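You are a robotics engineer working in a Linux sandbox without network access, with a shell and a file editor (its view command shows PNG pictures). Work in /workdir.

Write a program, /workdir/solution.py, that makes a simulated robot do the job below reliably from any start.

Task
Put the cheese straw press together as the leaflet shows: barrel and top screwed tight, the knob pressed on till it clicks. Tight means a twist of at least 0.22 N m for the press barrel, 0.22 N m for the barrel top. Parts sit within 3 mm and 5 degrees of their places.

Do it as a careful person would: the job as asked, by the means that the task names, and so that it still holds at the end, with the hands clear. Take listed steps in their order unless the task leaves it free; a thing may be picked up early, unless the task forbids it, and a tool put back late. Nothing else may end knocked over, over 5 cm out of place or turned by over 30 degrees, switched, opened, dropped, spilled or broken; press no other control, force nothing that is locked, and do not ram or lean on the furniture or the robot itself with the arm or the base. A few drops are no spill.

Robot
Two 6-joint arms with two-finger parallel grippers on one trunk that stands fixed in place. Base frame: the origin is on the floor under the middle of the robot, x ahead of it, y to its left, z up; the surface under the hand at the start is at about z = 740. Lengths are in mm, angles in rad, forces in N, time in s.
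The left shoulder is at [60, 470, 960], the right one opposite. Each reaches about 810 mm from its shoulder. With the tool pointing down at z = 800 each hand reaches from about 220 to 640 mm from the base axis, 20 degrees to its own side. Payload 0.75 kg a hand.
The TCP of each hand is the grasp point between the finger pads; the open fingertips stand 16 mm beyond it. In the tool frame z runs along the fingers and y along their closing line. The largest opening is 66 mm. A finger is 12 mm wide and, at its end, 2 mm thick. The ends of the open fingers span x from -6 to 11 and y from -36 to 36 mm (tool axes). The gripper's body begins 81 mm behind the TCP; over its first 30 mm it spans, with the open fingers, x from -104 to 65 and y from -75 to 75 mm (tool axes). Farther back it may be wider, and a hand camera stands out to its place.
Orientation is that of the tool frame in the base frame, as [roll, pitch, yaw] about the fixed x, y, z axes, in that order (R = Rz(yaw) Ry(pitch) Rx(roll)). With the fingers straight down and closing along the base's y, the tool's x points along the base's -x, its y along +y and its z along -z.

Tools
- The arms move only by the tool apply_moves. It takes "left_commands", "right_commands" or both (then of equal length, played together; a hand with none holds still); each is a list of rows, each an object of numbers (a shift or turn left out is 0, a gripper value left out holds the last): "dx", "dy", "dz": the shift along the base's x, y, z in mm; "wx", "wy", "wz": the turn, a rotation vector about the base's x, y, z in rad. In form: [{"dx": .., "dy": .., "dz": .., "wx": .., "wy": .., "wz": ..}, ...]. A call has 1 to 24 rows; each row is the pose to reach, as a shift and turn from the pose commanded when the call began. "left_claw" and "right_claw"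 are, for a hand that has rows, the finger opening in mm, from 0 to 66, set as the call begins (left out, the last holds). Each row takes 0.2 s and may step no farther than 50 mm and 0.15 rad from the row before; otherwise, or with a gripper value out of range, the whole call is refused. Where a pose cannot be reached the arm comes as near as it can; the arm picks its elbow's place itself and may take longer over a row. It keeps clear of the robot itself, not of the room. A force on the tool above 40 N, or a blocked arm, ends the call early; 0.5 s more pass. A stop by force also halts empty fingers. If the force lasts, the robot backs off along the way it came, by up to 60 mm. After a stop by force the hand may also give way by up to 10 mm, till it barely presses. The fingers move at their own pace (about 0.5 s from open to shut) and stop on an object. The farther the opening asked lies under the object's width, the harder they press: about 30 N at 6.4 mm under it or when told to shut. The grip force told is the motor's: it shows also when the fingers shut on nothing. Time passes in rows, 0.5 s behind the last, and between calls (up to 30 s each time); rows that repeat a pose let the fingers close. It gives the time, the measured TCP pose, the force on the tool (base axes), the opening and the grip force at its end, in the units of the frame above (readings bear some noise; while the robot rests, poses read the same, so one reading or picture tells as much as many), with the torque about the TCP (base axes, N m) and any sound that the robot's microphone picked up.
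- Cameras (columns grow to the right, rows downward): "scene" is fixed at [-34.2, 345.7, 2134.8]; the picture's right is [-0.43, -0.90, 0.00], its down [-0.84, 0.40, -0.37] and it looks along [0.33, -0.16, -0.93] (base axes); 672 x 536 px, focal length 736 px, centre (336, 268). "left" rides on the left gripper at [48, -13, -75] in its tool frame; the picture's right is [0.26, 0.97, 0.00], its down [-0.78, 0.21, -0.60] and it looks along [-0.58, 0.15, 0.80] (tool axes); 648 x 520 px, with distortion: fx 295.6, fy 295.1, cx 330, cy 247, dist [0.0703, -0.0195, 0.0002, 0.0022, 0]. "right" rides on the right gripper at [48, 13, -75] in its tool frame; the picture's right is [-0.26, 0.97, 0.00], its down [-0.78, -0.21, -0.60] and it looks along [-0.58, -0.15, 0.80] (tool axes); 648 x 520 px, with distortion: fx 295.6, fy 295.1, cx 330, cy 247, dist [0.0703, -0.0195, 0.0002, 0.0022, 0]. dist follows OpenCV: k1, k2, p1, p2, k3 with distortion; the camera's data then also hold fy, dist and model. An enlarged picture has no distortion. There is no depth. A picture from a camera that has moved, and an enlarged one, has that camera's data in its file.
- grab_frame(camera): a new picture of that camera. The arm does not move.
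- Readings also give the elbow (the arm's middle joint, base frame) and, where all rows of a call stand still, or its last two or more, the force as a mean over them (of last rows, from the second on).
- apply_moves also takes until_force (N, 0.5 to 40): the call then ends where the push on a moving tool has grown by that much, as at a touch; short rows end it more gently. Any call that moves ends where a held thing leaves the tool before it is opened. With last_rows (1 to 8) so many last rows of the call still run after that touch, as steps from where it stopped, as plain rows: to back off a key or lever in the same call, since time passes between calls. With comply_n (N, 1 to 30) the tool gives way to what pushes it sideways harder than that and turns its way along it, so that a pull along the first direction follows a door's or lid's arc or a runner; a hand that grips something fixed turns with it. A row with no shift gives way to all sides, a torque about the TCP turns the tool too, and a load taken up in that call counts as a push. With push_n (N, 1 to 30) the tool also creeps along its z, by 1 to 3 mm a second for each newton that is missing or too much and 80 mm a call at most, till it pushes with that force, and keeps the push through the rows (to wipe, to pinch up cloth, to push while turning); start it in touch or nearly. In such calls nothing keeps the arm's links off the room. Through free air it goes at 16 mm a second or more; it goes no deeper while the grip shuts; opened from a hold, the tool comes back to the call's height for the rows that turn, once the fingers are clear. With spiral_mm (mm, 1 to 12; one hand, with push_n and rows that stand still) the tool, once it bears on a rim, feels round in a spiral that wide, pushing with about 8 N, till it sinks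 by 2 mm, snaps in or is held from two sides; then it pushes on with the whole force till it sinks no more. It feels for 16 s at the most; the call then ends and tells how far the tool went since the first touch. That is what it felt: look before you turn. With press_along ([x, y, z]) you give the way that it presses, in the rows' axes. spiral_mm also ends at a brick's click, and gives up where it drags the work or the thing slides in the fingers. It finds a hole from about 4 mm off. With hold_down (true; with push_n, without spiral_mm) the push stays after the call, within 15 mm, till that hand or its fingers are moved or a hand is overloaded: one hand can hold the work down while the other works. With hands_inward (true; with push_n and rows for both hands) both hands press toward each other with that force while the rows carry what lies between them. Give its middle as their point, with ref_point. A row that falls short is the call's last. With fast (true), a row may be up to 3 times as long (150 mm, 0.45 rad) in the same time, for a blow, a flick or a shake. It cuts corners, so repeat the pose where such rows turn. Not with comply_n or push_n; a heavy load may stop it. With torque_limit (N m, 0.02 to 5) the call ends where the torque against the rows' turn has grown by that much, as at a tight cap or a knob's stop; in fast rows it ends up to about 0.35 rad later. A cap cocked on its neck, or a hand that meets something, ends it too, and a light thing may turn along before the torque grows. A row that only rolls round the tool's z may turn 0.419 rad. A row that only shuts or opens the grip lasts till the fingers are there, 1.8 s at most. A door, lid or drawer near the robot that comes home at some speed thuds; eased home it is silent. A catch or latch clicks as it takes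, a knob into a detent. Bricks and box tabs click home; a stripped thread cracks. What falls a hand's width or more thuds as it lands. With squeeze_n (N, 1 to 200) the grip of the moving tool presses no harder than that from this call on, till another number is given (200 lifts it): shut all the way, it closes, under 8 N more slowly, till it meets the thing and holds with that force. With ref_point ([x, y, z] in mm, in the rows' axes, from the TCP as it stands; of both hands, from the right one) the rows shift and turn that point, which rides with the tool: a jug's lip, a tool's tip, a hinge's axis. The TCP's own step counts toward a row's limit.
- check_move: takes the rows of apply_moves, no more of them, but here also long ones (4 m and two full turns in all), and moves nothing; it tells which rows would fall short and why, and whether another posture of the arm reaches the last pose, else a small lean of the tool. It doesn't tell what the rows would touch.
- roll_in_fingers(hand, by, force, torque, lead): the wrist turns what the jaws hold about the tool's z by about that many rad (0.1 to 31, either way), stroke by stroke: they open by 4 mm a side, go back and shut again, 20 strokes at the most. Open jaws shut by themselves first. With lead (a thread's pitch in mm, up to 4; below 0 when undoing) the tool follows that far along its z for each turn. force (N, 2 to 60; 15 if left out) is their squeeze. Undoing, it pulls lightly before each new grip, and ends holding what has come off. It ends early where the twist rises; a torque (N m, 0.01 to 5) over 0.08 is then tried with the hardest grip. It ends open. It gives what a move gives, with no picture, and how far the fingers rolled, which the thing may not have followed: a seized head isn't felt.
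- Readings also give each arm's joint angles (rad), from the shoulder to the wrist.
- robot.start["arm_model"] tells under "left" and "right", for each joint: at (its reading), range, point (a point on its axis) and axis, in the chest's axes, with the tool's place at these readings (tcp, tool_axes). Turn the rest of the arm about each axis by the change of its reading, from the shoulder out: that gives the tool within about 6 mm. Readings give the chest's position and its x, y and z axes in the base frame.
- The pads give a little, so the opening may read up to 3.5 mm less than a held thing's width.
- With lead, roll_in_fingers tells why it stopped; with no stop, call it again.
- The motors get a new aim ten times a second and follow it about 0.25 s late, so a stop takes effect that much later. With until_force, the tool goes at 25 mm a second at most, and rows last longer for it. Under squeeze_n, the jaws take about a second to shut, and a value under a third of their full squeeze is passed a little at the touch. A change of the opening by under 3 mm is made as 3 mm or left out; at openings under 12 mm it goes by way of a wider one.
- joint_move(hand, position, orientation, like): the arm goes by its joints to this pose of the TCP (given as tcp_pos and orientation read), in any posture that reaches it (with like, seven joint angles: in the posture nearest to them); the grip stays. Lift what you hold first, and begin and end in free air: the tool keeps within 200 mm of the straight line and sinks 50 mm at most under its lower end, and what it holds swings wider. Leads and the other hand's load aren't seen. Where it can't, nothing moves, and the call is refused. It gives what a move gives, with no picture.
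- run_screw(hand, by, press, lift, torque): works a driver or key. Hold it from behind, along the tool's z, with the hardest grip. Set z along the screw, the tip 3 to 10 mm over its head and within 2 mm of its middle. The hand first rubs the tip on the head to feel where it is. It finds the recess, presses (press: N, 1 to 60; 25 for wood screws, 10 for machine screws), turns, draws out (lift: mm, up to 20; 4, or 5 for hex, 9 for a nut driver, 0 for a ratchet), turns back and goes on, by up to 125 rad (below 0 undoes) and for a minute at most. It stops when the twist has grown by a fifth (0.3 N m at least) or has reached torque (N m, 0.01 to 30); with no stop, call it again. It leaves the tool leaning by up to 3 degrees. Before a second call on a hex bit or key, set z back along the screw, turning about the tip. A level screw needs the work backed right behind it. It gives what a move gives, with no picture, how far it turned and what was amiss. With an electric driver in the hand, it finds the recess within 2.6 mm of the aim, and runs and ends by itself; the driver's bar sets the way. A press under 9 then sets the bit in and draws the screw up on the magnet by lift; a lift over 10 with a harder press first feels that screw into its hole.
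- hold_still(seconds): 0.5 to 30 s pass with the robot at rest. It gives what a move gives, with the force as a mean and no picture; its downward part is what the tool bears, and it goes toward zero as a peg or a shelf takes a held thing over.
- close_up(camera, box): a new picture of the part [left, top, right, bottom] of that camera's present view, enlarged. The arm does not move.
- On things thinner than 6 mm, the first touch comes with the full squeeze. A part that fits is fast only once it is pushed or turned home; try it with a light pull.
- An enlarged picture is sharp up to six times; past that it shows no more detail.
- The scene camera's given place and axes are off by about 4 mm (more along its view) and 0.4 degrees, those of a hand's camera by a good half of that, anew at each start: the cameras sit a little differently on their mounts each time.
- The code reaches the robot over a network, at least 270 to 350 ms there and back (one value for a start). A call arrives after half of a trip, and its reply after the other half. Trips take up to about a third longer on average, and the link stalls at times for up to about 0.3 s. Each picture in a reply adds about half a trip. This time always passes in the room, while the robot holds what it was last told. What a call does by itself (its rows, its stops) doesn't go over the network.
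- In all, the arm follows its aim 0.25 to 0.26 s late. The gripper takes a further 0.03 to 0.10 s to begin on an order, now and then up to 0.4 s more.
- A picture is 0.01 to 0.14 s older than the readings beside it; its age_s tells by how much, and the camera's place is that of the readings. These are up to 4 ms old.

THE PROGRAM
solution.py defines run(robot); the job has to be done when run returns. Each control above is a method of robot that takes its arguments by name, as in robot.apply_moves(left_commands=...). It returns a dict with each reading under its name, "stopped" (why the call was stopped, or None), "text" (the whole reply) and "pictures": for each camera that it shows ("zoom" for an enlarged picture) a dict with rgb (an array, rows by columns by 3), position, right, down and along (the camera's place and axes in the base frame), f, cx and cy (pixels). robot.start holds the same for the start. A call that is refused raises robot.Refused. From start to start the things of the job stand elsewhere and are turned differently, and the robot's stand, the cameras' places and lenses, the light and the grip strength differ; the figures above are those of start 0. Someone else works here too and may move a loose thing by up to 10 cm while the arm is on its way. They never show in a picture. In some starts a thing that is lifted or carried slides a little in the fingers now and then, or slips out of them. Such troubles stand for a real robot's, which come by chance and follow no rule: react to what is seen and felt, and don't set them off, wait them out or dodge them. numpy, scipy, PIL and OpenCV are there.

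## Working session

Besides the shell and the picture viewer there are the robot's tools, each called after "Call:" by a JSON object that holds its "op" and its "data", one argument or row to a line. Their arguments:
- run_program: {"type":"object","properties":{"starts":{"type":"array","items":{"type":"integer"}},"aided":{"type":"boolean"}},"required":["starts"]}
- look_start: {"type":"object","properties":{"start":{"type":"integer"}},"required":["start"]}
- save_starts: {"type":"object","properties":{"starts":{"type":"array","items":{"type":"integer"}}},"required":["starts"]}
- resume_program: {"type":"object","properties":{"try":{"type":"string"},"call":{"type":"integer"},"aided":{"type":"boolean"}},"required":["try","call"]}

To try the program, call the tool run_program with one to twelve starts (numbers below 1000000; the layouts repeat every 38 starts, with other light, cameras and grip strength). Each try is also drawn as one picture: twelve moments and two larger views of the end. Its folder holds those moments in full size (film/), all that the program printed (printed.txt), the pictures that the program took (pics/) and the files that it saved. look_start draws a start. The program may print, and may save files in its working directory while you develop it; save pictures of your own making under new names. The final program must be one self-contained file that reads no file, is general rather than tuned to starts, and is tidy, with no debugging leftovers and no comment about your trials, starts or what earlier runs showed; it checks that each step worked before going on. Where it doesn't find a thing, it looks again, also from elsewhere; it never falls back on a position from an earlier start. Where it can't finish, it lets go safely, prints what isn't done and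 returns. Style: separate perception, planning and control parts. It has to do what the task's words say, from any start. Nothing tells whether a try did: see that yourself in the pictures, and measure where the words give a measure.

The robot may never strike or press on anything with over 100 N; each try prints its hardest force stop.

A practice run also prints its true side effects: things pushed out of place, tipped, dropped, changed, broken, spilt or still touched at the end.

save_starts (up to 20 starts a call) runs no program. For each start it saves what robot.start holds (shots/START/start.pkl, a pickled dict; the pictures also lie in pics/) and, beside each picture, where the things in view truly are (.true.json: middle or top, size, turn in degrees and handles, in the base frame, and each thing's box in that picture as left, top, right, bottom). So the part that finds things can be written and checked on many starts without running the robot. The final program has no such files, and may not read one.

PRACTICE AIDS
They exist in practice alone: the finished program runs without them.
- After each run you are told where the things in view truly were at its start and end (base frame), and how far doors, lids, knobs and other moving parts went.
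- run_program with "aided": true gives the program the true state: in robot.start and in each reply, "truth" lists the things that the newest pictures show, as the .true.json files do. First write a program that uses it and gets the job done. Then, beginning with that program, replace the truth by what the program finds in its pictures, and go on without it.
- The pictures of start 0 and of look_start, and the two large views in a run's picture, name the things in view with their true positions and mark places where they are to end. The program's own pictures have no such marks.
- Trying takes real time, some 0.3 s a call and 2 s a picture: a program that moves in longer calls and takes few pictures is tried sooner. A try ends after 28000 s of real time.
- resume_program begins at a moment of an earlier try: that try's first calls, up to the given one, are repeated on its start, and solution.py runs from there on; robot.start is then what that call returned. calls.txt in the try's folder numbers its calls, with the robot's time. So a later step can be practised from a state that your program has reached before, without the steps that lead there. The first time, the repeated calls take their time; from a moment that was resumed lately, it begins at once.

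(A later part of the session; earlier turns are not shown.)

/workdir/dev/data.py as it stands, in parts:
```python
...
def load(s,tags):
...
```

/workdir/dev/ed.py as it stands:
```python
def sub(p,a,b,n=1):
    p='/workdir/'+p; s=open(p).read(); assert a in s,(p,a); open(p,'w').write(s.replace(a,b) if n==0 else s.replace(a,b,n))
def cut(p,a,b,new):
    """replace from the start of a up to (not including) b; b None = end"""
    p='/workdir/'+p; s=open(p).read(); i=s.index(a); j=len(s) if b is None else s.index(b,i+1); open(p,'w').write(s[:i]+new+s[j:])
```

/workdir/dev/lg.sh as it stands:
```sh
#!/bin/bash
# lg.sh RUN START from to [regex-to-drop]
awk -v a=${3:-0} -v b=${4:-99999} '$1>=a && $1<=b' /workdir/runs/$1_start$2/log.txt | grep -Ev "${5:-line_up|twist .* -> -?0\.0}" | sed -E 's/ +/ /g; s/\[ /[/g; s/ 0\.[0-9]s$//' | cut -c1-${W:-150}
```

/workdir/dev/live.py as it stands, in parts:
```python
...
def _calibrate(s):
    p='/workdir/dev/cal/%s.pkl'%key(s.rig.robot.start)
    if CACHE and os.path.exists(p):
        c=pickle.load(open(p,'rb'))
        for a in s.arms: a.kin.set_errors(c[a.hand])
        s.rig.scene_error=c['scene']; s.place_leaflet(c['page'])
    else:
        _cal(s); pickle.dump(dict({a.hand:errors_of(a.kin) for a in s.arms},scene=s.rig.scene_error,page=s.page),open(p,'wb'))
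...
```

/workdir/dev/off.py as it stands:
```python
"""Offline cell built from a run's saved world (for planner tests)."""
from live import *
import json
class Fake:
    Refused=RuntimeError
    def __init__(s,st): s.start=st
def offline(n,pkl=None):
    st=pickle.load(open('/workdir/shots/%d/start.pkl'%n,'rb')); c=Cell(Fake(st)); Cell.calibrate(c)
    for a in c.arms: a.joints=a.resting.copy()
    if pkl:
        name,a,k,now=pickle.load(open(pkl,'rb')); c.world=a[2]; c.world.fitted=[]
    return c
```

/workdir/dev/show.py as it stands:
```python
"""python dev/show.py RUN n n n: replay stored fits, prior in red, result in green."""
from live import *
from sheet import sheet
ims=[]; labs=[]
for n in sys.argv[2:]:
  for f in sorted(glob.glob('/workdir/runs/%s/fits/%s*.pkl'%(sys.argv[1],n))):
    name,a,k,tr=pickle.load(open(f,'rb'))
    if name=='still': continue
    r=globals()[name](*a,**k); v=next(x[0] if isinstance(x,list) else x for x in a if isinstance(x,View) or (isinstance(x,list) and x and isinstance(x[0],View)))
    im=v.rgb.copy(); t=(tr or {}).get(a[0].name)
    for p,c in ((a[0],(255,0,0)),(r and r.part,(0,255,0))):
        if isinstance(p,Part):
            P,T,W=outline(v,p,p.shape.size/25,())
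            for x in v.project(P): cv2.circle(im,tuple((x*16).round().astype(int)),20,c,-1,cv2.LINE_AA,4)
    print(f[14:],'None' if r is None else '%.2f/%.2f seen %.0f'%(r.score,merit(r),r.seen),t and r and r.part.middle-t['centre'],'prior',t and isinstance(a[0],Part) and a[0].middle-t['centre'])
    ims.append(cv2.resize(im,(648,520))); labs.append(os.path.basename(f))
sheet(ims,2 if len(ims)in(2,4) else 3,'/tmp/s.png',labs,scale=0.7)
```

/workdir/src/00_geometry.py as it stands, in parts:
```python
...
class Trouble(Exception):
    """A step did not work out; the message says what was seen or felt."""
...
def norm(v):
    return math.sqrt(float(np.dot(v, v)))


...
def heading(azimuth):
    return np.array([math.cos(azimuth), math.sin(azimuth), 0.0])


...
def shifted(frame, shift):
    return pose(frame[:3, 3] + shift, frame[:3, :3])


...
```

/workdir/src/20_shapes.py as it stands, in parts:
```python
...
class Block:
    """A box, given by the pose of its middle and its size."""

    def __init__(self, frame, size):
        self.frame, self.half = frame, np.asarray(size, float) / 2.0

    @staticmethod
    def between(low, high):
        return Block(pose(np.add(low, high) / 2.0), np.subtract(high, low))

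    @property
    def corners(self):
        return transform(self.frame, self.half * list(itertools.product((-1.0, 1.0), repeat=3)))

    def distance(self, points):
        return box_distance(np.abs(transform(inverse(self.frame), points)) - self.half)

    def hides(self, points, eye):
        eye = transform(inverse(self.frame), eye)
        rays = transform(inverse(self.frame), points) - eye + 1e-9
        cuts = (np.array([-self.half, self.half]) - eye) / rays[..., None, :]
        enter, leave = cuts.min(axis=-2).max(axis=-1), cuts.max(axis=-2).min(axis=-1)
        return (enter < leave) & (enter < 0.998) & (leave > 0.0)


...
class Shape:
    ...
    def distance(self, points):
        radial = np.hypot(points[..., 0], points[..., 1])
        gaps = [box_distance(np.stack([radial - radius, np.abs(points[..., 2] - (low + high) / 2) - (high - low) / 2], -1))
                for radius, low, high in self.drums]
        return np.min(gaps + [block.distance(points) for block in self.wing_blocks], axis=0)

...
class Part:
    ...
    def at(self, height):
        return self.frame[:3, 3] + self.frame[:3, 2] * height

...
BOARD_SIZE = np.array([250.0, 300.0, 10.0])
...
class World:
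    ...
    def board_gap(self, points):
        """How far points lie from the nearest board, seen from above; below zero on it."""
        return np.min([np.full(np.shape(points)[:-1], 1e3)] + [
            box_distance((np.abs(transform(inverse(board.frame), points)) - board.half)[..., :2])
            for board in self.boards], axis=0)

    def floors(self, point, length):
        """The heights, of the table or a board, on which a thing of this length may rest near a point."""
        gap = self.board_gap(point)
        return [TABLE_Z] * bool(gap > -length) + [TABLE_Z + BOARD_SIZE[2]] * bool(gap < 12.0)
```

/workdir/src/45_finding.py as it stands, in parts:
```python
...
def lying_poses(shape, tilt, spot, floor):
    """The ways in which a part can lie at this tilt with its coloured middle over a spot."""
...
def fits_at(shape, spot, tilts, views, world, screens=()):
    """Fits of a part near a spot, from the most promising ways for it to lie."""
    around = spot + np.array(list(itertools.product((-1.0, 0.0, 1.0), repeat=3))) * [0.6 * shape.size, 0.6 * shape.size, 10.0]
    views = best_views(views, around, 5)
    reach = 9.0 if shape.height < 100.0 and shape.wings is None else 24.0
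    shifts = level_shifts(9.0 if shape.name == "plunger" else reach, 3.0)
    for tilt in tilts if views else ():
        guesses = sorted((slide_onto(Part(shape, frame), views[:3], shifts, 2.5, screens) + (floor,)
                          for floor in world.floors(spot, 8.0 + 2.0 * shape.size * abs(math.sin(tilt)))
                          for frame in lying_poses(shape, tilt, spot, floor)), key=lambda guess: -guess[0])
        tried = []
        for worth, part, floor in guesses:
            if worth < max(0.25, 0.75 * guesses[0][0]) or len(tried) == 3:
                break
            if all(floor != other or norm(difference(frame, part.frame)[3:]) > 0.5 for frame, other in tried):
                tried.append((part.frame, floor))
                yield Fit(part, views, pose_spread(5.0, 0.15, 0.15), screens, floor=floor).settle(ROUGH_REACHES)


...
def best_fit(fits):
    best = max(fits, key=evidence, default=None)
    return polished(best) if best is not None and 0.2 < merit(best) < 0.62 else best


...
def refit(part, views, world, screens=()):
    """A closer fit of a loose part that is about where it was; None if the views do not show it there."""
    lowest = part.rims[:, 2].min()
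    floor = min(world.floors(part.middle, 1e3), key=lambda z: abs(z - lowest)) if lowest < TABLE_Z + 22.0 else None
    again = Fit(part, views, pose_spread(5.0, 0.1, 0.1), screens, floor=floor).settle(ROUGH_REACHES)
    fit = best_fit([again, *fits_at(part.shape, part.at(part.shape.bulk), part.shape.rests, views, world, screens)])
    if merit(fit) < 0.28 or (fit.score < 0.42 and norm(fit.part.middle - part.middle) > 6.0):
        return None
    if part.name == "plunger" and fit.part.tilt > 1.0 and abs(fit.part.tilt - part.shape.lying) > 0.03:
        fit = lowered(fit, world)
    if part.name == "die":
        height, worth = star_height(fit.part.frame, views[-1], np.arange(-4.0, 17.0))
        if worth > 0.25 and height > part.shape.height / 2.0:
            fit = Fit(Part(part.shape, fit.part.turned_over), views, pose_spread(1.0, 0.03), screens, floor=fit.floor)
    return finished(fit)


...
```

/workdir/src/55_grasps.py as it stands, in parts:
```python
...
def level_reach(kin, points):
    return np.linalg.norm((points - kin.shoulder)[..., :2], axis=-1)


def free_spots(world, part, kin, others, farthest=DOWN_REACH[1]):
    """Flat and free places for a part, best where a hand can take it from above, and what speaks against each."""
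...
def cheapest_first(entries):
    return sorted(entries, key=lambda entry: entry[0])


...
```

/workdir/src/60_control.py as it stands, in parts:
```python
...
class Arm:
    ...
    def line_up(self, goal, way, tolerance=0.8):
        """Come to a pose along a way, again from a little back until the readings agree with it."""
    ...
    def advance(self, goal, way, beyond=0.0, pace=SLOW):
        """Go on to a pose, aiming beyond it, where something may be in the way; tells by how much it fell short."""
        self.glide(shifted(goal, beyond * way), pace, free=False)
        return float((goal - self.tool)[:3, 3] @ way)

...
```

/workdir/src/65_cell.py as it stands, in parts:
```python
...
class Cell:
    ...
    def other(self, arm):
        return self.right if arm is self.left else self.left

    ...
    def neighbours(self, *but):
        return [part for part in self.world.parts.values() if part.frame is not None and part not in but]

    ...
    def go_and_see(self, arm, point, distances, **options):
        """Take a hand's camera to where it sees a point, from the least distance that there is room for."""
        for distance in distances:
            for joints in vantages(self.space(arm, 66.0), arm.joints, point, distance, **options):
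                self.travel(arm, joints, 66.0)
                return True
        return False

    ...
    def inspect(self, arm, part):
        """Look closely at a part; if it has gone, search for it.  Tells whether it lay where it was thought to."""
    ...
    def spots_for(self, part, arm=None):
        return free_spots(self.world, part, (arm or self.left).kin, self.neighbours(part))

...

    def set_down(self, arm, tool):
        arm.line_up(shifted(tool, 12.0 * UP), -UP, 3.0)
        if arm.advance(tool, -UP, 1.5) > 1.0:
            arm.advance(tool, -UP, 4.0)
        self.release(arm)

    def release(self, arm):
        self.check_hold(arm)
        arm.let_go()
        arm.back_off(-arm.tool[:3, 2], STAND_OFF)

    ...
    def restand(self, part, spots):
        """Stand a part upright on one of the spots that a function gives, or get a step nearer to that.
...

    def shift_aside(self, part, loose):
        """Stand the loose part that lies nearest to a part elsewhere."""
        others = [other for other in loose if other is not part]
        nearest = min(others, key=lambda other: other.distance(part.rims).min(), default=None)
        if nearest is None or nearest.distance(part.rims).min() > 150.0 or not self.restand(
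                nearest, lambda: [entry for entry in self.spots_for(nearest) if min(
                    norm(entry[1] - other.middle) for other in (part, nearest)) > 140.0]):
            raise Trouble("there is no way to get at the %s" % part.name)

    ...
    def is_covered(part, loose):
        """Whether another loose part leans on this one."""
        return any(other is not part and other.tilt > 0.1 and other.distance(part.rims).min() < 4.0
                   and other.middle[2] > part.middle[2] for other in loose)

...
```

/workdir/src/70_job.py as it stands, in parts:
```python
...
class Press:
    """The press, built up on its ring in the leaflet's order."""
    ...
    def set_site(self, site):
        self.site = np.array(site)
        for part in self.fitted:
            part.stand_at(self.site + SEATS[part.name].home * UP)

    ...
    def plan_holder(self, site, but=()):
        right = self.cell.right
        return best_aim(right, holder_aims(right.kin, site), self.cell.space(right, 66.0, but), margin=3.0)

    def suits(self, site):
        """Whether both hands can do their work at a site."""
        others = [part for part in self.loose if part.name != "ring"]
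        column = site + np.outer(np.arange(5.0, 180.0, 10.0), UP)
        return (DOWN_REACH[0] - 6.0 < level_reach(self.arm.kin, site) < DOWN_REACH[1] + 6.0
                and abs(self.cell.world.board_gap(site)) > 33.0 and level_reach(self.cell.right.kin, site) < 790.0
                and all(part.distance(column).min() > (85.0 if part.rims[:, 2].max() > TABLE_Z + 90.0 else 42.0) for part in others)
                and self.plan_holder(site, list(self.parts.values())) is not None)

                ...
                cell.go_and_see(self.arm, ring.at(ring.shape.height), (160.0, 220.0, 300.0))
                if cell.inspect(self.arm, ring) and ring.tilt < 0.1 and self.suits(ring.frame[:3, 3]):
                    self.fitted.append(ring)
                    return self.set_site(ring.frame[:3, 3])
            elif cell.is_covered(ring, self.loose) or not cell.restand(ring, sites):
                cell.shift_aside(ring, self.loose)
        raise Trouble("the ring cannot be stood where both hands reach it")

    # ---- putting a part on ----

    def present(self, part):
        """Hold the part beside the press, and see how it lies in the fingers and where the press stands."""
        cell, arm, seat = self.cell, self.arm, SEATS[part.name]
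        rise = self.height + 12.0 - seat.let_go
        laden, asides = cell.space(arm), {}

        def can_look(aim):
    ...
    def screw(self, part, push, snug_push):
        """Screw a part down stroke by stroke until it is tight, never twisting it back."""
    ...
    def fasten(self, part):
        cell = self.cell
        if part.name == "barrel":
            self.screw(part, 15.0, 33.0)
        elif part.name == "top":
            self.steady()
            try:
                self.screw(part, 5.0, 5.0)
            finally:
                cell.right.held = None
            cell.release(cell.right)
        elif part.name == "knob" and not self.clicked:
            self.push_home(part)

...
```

View /tmp/s.png

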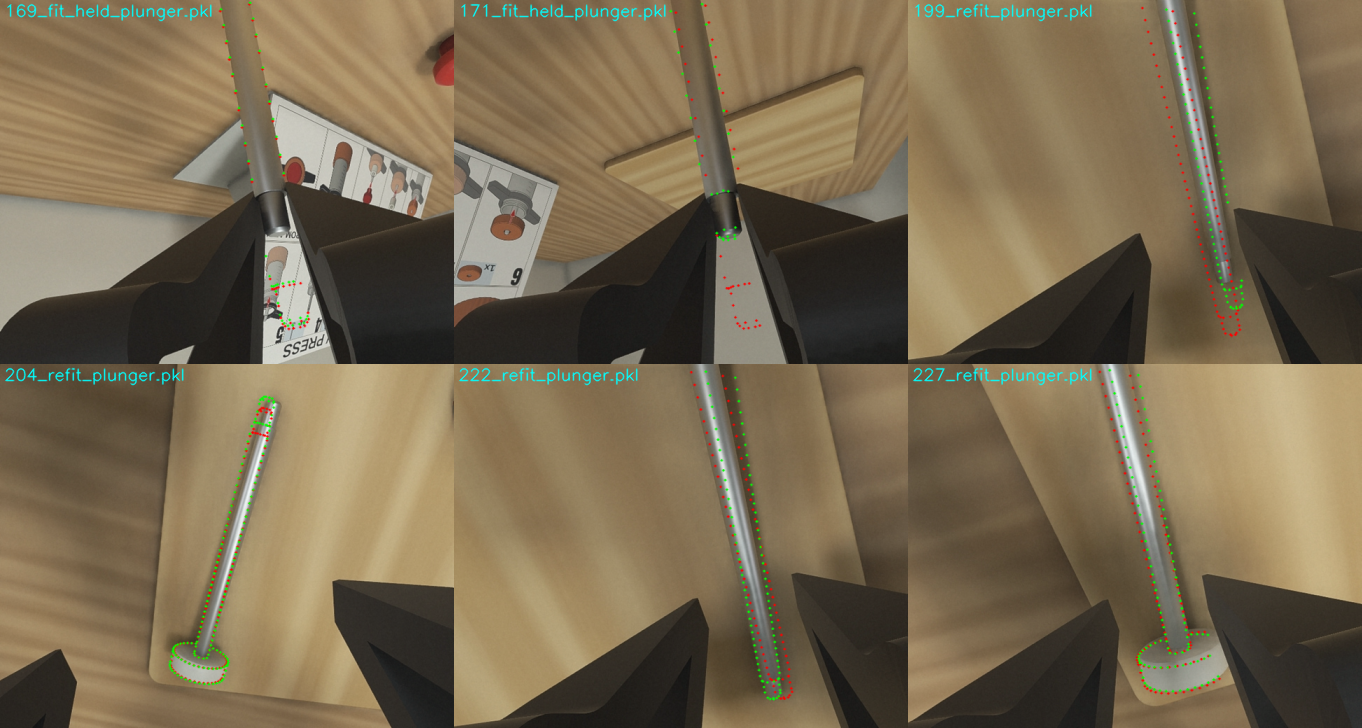

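```bash
cd /workdir && cat > /tmp/e.py <<'E'
import sys; sys.path.insert(0,'/workdir/dev')
from ed import *
sub('src/20_shapes.py','''    def floors(self, point''','''    def is_sunk(self, part):
        """Whether a part would have to lie inside a board."""
        rims = part.rims
        return bool(np.any((self.board_gap(rims) < -9.0) & (rims[:, 2] < TABLE_Z + BOARD_SIZE[2] - 6.0)))

    def floors(self, point''')
sub('src/45_finding.py','''                          for frame in lying_poses(shape, tilt, spot, floor)), key=lambda guess: -guess[0])
''','''                          for frame in lying_poses(shape, tilt, spot, floor)), key=lambda guess: -guess[0])
        guesses = [guess for guess in guesses if not world.is_sunk(guess[1])]
''')
sub('src/45_finding.py','''    fit = best_fit([again, *fits_at(part.shape, part.at(part.shape.bulk), part.shape.rests, views, world, screens)])
''','''    fits = [again, *fits_at(part.shape, part.at(part.shape.bulk), part.shape.rests, views, world, screens)]
    fit = best_fit([fit for fit in fits if not world.is_sunk(fit.part)] or fits)
''')
cut('src/65_cell.py','    def set_down(','    def release','''    def set_down(self, arm, tool):
        """Lower the held part till it bears on the table, which is sooner if it has slid in the fingers."""
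        arm.line_up(shifted(tool, 32.0 * UP), -UP, 3.0)
        if not any(arm.advance(shifted(tool, height * UP), -UP) > 3.5 and arm.force[2] > 8.0 for height in (20.0, 9.0)):
            if arm.advance(tool, -UP, 1.5) > 1.0 and arm.force[2] < 8.0:
                arm.advance(tool, -UP, 4.0)
        self.release(arm)

''')
cut('src/65_cell.py','    def shift_aside(','    @staticmethod','''    def take_away(self, part, place):
        """Stand a part well away from a place and from where it is; tells whether it could be taken."""
        return self.restand(part, lambda: [(cost, spot) for cost, spot in self.spots_for(part)
                                           if min(norm(spot - place), norm(spot - part.middle) + 50.0) > 150.0])

    def shift_aside(self, part, loose):
        """Stand the loose part that lies nearest to a part elsewhere."""
        gaps = cheapest_first((other.distance(part.rims).min(), other) for other in loose if other is not part)
        if not any(self.take_away(other, part.middle) for gap, other in gaps if gap < 150.0):
            raise Trouble("there is no way to get at the %s" % part.name)

''')
cut('src/70_job.py','    def suits(','    # ---- putting a part on','''    def is_in_reach(self, site):
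        """Whether both hands can do their work at a site, once it is clear."""
        return (DOWN_REACH[0] - 6.0 < level_reach(self.arm.kin, site) < DOWN_REACH[1] + 6.0
                and abs(self.cell.world.board_gap(site)) > 33.0 and level_reach(self.cell.right.kin, site) < 790.0
                and self.plan_holder(site, list(self.parts.values())) is not None)

    def blockers(self, site, spare=0.0):
        column = site + np.outer(np.arange(5.0, 180.0, 10.0), UP)
        return [part for part in self.loose if part.name != "ring"
                and part.distance(column).min() < spare + (85.0 if part.rims[:, 2].max() > TABLE_Z + 90.0 else 42.0)]

    def suits(self, site):
        return not self.blockers(site) and self.is_in_reach(site)

    def sites(self, others):
        """The best spots for the ring, with what speaks against each, counting the parts that are in the way."""
        cell = self.cell

        def drawback(spot):
            left, right = (level_reach(arm.kin, spot) for arm in cell.arms)
            return 2.0 * len(self.blockers(spot, 16.0)) + 0.015 * (
                max(0.0, abs(left - 430.0) - 60.0) + max(0.0, abs(right - 720.0) - 40.0)
                + max(0.0, cell.world.table_low[0] + 180.0 - spot[0]))

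        spots = cheapest_first((cost + drawback(spot), spot) for cost, spot in free_spots(
            cell.world, self.parts["ring"], self.arm.kin, others))
        spots = (entry for entry in spots if all(self.is_in_reach(entry[1] + off * heading(0.8)) for off in (12.0, 0.0)))
        return list(itertools.islice(spots, 16))

    def free_sites(self):
        return [entry for entry in self.sites(self.cell.neighbours(self.parts["ring"])) if not self.blockers(entry[1], 10.0)]

    def found(self):
        """Have the ring stand where the press can be built on it, clearing a site first if none is free."""
        cell, ring = self.cell, self.parts["ring"]
        for _ in range(10):
            if ring.tilt < 0.1 and self.suits(ring.frame[:3, 3]):
                cell.go_and_see(self.arm, ring.at(ring.shape.height), (160.0, 220.0, 300.0))
                if cell.inspect(self.arm, ring) and ring.tilt < 0.1 and self.suits(ring.frame[:3, 3]):
                    self.fitted.append(ring)
                    return self.set_site(ring.frame[:3, 3])
            elif not self.free_sites():
                if not any(cell.take_away(part, site) for _, site in self.sites([])[::3] for part in self.blockers(site, 16.0)):
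                    break
            elif cell.is_covered(ring, self.loose) or not cell.restand(ring, self.free_sites):
                cell.shift_aside(ring, self.loose)
        raise Trouble("the ring cannot be stood where both hands reach it")

''')
E
python /tmp/e.py; python dev/show.py 039_start39 199 222 227; cat > dev/sites.py <<'E'
"""How many free sites each known world has, and what would be cleared."""
from off import *
import live
live.log=lambda *a:None
W={}
for d in sorted(glob.glob('/workdir/runs/0[2-9]*_start*')):
    f=sorted(glob.glob(d+'/fits/*refit*'))
    if f and int(d.split('/')[3][:3])>=27: W[int(d.split('start')[1])]=f[0]
c=offline(0)
for n,f in sorted(W.items()):
    c.world=pickle.load(open(f,'rb'))[1][2]; c.world.fitted=[]; p=Press(c); t=time.time()
    if any(q.frame is None for q in p.parts.values()): continue
    ring=p.parts['ring']; fs=p.free_sites(); t=time.time()-t; s=p.sites([])
    live._print(n,'in place' if p.suits(ring.frame[:3,3]) else '',len(fs),fs and '%.1f %s'%fs[0],'| clear',len(s),s and ('%.1f %s'%s[0],[b.name for b in p.blockers(s[0][1],16)]),'%.1fs'%t)
E
python dev/sites.py
```

```text
039_start39/fits/199_refit_plunger.pkl 0.48/0.48 seen 457 [-20.4   0.6  -3.4] prior [-21.8   6.3   1.1]
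039_start39/fits/222_refit_plunger.pkl 0.62/0.62 seen 552 [ 3.9 -0.4 -2.1] prior [ 5.3  0.1 -0.8]
039_start39/fits/227_refit_plunger.pkl 0.66/0.63 seen 636 [ 4.5  3.5 -0.8] prior [ 4.6  2.  -0.3]
1  16 1.4 [467. 160. 739.] | clear 16 ('0.5 [467. 160. 739.]', []) 0.7s
3  16 0.1 [411. 190. 739.] | clear 16 ('0.1 [411. 190. 739.]', []) 0.4s
4  16 0.3 [411. 188. 739.] | clear 16 ('0.3 [411. 188. 739.]', []) 0.4s
5 in place 16 0.5 [393. 156. 739.] | clear 16 ('0.1 [393. 138. 739.]', []) 0.3s
6  16 3.0 [393.  70. 749.] | clear 16 ('2.5 [321. 160. 739.]', []) 0.5s
7  16 0.4 [453. 158. 739.] | clear 16 ('0.4 [453. 158. 739.]', []) 0.4s
8  16 0.7 [339. 210. 739.] | clear 16 ('0.2 [375. 174. 739.]', []) 0.4s
9  14 0.7 [439. 156. 739.] | clear 16 ('0.2 [421. 138. 739.]', []) 0.4s
10 in place 16 0.1 [449. 172. 739.] | clear 16 ('0.1 [449. 172. 739.]', []) 0.4s
11  16 1.5 [417.  94. 739.] | clear 16 ('0.5 [417. 112. 739.]', []) 0.5s
12  16 1.3 [321. 162. 739.] | clear 16 ('0.3 [375. 126. 739.]', []) 0.5s
13  1 5.5 [331.  22. 749.] | clear 16 ('2.2 [421. 184. 739.]', ['knob']) 0.1s
14  16 2.9 [327. 190. 739.] | clear 16 ('2.1 [327. 190. 739.]', []) 0.6s
15  16 0.3 [413. 126. 739.] | clear 16 ('0.3 [413. 126. 739.]', []) 0.4s
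16 in place 16 0.2 [411. 158. 739.] | clear 16 ('0.1 [411. 140. 739.]', []) 0.4s
17  12 1.0 [357. 218. 739.] | clear 16 ('0.4 [357. 218. 739.]', []) 0.5s
18 in place 16 0.2 [435. 170. 739.] | clear 16 ('0.1 [417. 134. 739.]', []) 0.4s
19 in place 16 0.1 [429. 172. 739.] | clear 16 ('0.1 [411. 154. 739.]', []) 0.4s
38 in place 16 1.1 [449. 176. 739.] | clear 16 ('0.1 [449. 176. 739.]', []) 0.6s
39  16 1.4 [467. 160. 739.] | clear 16 ('0.5 [467. 160. 739.]', []) 0.7s
40  2 1.7 [465. 150. 739.] | clear 16 ('0.7 [465. 150. 739.]', []) 0.1s
41  16 0.1 [411. 190. 739.] | clear 16 ('0.1 [411. 190. 739.]', []) 0.4s
43 in place 16 0.4 [393. 170. 739.] | clear 16 ('0.1 [393. 134. 739.]', []) 0.3s
44  15 3.3 [375.  52. 749.] | clear 16 ('2.4 [321. 160. 739.]', []) 0.6s
45  16 0.2 [449. 176. 739.] | clear 16 ('0.2 [449. 176. 739.]', []) 0.4s
46  16 1.4 [357. 210. 739.] | clear 16 ('0.7 [375. 174. 739.]', []) 0.5s
47  15 0.9 [447. 174. 739.] | clear 16 ('0.2 [429. 156. 739.]', []) 0.5s
48 in place 16 0.1 [449. 168. 739.] | clear 16 ('0.1 [449. 168. 739.]', []) 0.4s
49  16 1.5 [413.  90. 739.] | clear 16 ('0.6 [413. 108. 739.]', []) 0.4s
50  16 1.4 [393. 108. 739.] | clear 16 ('0.4 [393. 108. 739.]', []) 0.5s
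51  1 4.0 [339.  26. 749.] | clear 16 ('2.2 [429. 188. 739.]', ['knob']) 0.1s
52  15 2.9 [327. 190. 739.] | clear 16 ('2.1 [327. 190. 739.]', []) 0.6s
53  16 0.3 [413. 126. 739.] | clear 16 ('0.3 [413. 126. 739.]', []) 0.4s
```

```bash
cd /workdir && cat > /tmp/e.py <<'E'
import sys; sys.path.insert(0,'/workdir/dev')
from ed import *
sub('src/70_job.py','''            elif not self.free_sites():
                if not any(cell.take_away(part, site) for _, site in self.sites([])[::3] for part in self.blockers(site, 16.0)):
                    break
            elif''','''            elif len(self.free_sites()) < 3 and any(cell.take_away(part, site) for _, site in self.sites([])[::3]
                                                    for part in self.blockers(site, 16.0)):
                continue
            elif''')
sub('src/70_job.py','clearing a site first if none is free','clearing a site first if few are free')
sub('src/70_job.py','self.screw(part, 15.0, 33.0)','self.screw(part, 15.0, 31.0)')
E
python /tmp/e.py; dev/lg.sh 039 49 575 640 xxx; dev/lg.sh 039 48 520 700 "line_up|advance|still|hold " | head -40
```

```text
 576 #256 twist 2.0 push 15 -> 0.06 [-1.3 0.4 -1. ] F [-0.8 -1.6 10.6] Mz 0.06 op 46.6
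 578 #257 twist 2.2 push 15 -> 0.07 [-2. -0.2 -1.2] F [2. -4.1 14.6] Mz 0.07 op 46.6
 580 #258 twist 2.3 push 15 -> 0.11 [-2.4 -0.4 -1.3] F [1.5 -4.1 16.6] Mz 0.11 op 46.6
 584 #261 twist 2.5 push 15 -> 0.20 [-2.8 0.9 -2. ] F [-0.2 -1.5 15.8] Mz 0.18 op 46.6
 590 #264 twist 2.6 push 33 -> 0.26 [-4.2 2.1 -4.5] F [0.3 -3. 29.4] Mz 0.18 op 46.6
 592 #265 !! [] stopped in row 8 (left hand): the force on the tool passed its limit a [399.6, 104.3, 869.4] [162.1, -598.7, 1019.5]
 592 #265 >>> Trouble with the barrel: the left hand was stopped: stopped in row 8 (left hand): the force on the tool passed its limit at 40 N (the re
 592 #265 recover
 601 #271 fit_upright ring 0.31/0.22 [400.3 103.4 738.9] err [3.3 0.4 -1.1] tilt 0.0/0
 601 #271 fit_upright barrel 0.71/0.71 [400.6 103. 763. ] err [3.5 0.1 -2. ] tilt 0.1/0
 601 #271 fit_upright barrel 0.39/0.39 [399.4 105.6 770.2] err [2.3 2.8 5.2] tilt 0.3/0
 601 #271 fit_on_axis barrel 0.66/0.66 [400.3 103.1 762. ] err [3.3 0.1 -3. ] tilt 0.1/0
 611 #274 line_up left [-0.1 0.5 0.7] F [0.5 -1. 2. ] Mz -0.01 op 65.6
 613 #275 grip left True 46.9 48.2 N 32.3
 618 #278 twist 0.2 push 15 -> 0.14 [-0.1 1.4 -0.3] F [3.4 -3.4 12.4] Mz 0.11 op 46.9
 623 #281 twist 0.3 push 33 -> 0.29 [-1.9 3.2 -1.9] F [4.9 -5.7 32.3] Mz 0.26 op 46.8
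 628 #284 twist 0.4 push 33 -> 0.25 [-1.7 3.7 -1.9] F [0.9 -1.2 27.6] Mz 0.24 op 46.8
 633 #287 twist 0.5 push 33 -> 0.40 [-1.3 4.6 -1.9] F [5.3 -4.4 35.8] Mz 0.32 op 46.8
 636 #290 fit_upright barrel 0.67/0.67 [398.7 107.1 763.2] err [2.7 0.9 -1.8] tilt 0.2/0
 639 #291 >>> The barrel is tight at 0.40 N m.
 522 #238 refit plunger 0.63/0.63 [627.8 -59. 760.5] err [3.1 -4.6 -1.2] tilt 96.0/96
 522 #238 plan_any_grasp plunger right 5.6 [2.4 6. 0. ] [0.7 0.9 1.2 -0.7 0.5 1.3]
 522 #238 plan_any_grasp plunger right 5.6 [2.4 6. 0. ] [0.7 0.9 1.2 -0.7 0.5 1.3]
 526 #240 refit plunger 0.74/0.74 [627.7 -59.2 760.4] err [3.1 -4.7 -1.4] tilt 96.1/96
 526 #240 plan_any_grasp plunger right 5.5 [2.4 6. 0. ] [0.7 0.9 1.2 -0.7 0.5 1.3]
 534 #244 grip right True 39.8 40.2 N 33.1
 536 #245 lay_down
 536 #246 fit_held plunger 0.33/0.23 [627.7 -61.1 802.7] err [8.7 26.5 -3. ] tilt 98.2/96
 541 #248 fit_held plunger 0.40/0.20 [318.3 -6.7 813.3] err [24.7 11.8 -11.4] tilt 97.5/89
 555 #255 plan_fitting_grasp plunger None
 555 #255 plan_moving_grasp plunger right 1.4 [1.4 60. 0. ] [0.8 0.7 1.3 0.3 1.2 1.4]
 558 #257 refit plunger 0.48/0.48 [320.2 -7.3 770.9] err [2. -3.6 -0.2] tilt 95.7/96
 558 #257 plan_moving_grasp plunger right 0.8 [1.4 60. 0. ] [0.8 0.5 1.6 0.3 1. 1.8]
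 558 #257 plan_moving_grasp plunger right 0.8 [1.4 60. 0. ] [0.8 0.5 1.6 0.3 1. 1.8]
 562 #259 refit plunger 0.50/0.50 [320.3 -8.2 771. ] err [1.9 -4.4 -1.5] tilt 96.6/96
 562 #259 plan_moving_grasp plunger right 0.7 [1.4 60. 0. ] [0.8 0.5 1.6 0.3 0.9 1.7]
 572 #264 grip right True 8.6 10.0 N 33.2
 574 #265 stand
 574 #266 fit_held plunger 0.52/0.52 [318.2 -8.5 814.8] err [2.2 -4. -1. ] tilt 96.8/96
 579 #267 joint_move right [1.2 0.9 0. 1.2 0. -0.2 0.3]
 583 #270 fit_held plunger 0.61/0.61 [321.8 221.5 781.8] err [3.5 -2. 1.8] tilt 0.4/1
 597 #277 plan_fitting_grasp plunger left 0.9 [0. 130. 0.] [0.8 0.1 1.8 -0.1 1.2 0. ]
 600 #278 joint_move right [0.4 0.3 0. 1.7 -0. 0.2 -0. ]
 610 #282 refit plunger 0.77/0.77 [321.1 221.2 739.4] err [2.2 -2.8 -0.6] tilt 0.1/0
 610 #282 plan_fitting_grasp plunger left 0.2 [0. 130. 0.] [0.8 0.1 1.8 -0.1 1.2 0. ]
 620 #287 grip left True 8.6 10.0 N 32.7
 625 #290 fit_held plunger 0.78/0.78 [501.5 217. 892.7] err [2.6 -4.1 0.7] tilt 0.1/0
 625 #291 fit_upright barrel 0.65/0.65 [465. 163. 762.6] err [2. -3.9 -2.4] tilt 0.0/0
 653 #305 fit_upright barrel 0.64/0.64 [465. 163.5 763.4] err [2. -3.5 -1.6] tilt 0.1/0
 653 #305 fit_upright barrel 0.65/0.65 [465. 163.6 763.3] err [2. -3.4 -1.7] tilt 0.1/0
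 653 #305 fit_on_axis plunger 0.73/0.42 [464.4 164.1 755.7] err [2.4 -3.8 0.7] tilt 0.1/0
 653 #305 >>> The plunger is in place.
 653 #305 plan_fitting_grasp yoke left 4.1 [0. 9.5 0. ] [-0.4 0.5 1.6 0.1 1.1 1.3]
 661 #308 refit yoke 0.54/0.54 [474.5 617.8 748.1] err [3.5 -2.5 -1. ] tilt 8.3/9
 661 #308 plan_fitting_grasp yoke left 3.5 [0. 9.5 0. ] [-0.4 0.5 1.6 0.1 1.1 1.3]
 674 #315 grip left True 58.7 59.8 N 32.8
 683 #319 fit_held yoke 0.53/0.53 [505.2 215.6 930.4] err [2.3 -3.5 -0.6] tilt 0.5/1
 683 #320 fit_upright barrel 0.64/0.64 [464.9 163.5 763.2] err [1.9 -3.4 -1.8] tilt 0.1/0
```

```bash
cd /workdir; ls; wc -l src/*.py; cat solution.py; cat dev/build.py
```

```text
dev
pics
runs
shots
solution.py
src
start0
   130 src/00_geometry.py
    96 src/10_kinematics.py
   327 src/20_shapes.py
   142 src/30_views.py
   183 src/35_calibration.py
   119 src/40_outline.py
   352 src/45_finding.py
   164 src/50_routes.py
   217 src/55_grasps.py
   271 src/60_control.py
   431 src/65_cell.py
   396 src/70_job.py
  2828 total
import sys; sys.path.insert(0,'/workdir/dev')
from live import *
import glob,re,sys
s=''.join(open(f).read().rstrip('\n')+'\n\n\n' for f in sorted(glob.glob('/workdir/src/*.py'))).rstrip('\n')+'\n'
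out=sys.argv[1] if len(sys.argv)>1 else '/workdir/solution.py'
compile(s,out,'exec'); open(out,'w').write(s); print(out,len(s.splitlines()),'lines')
```

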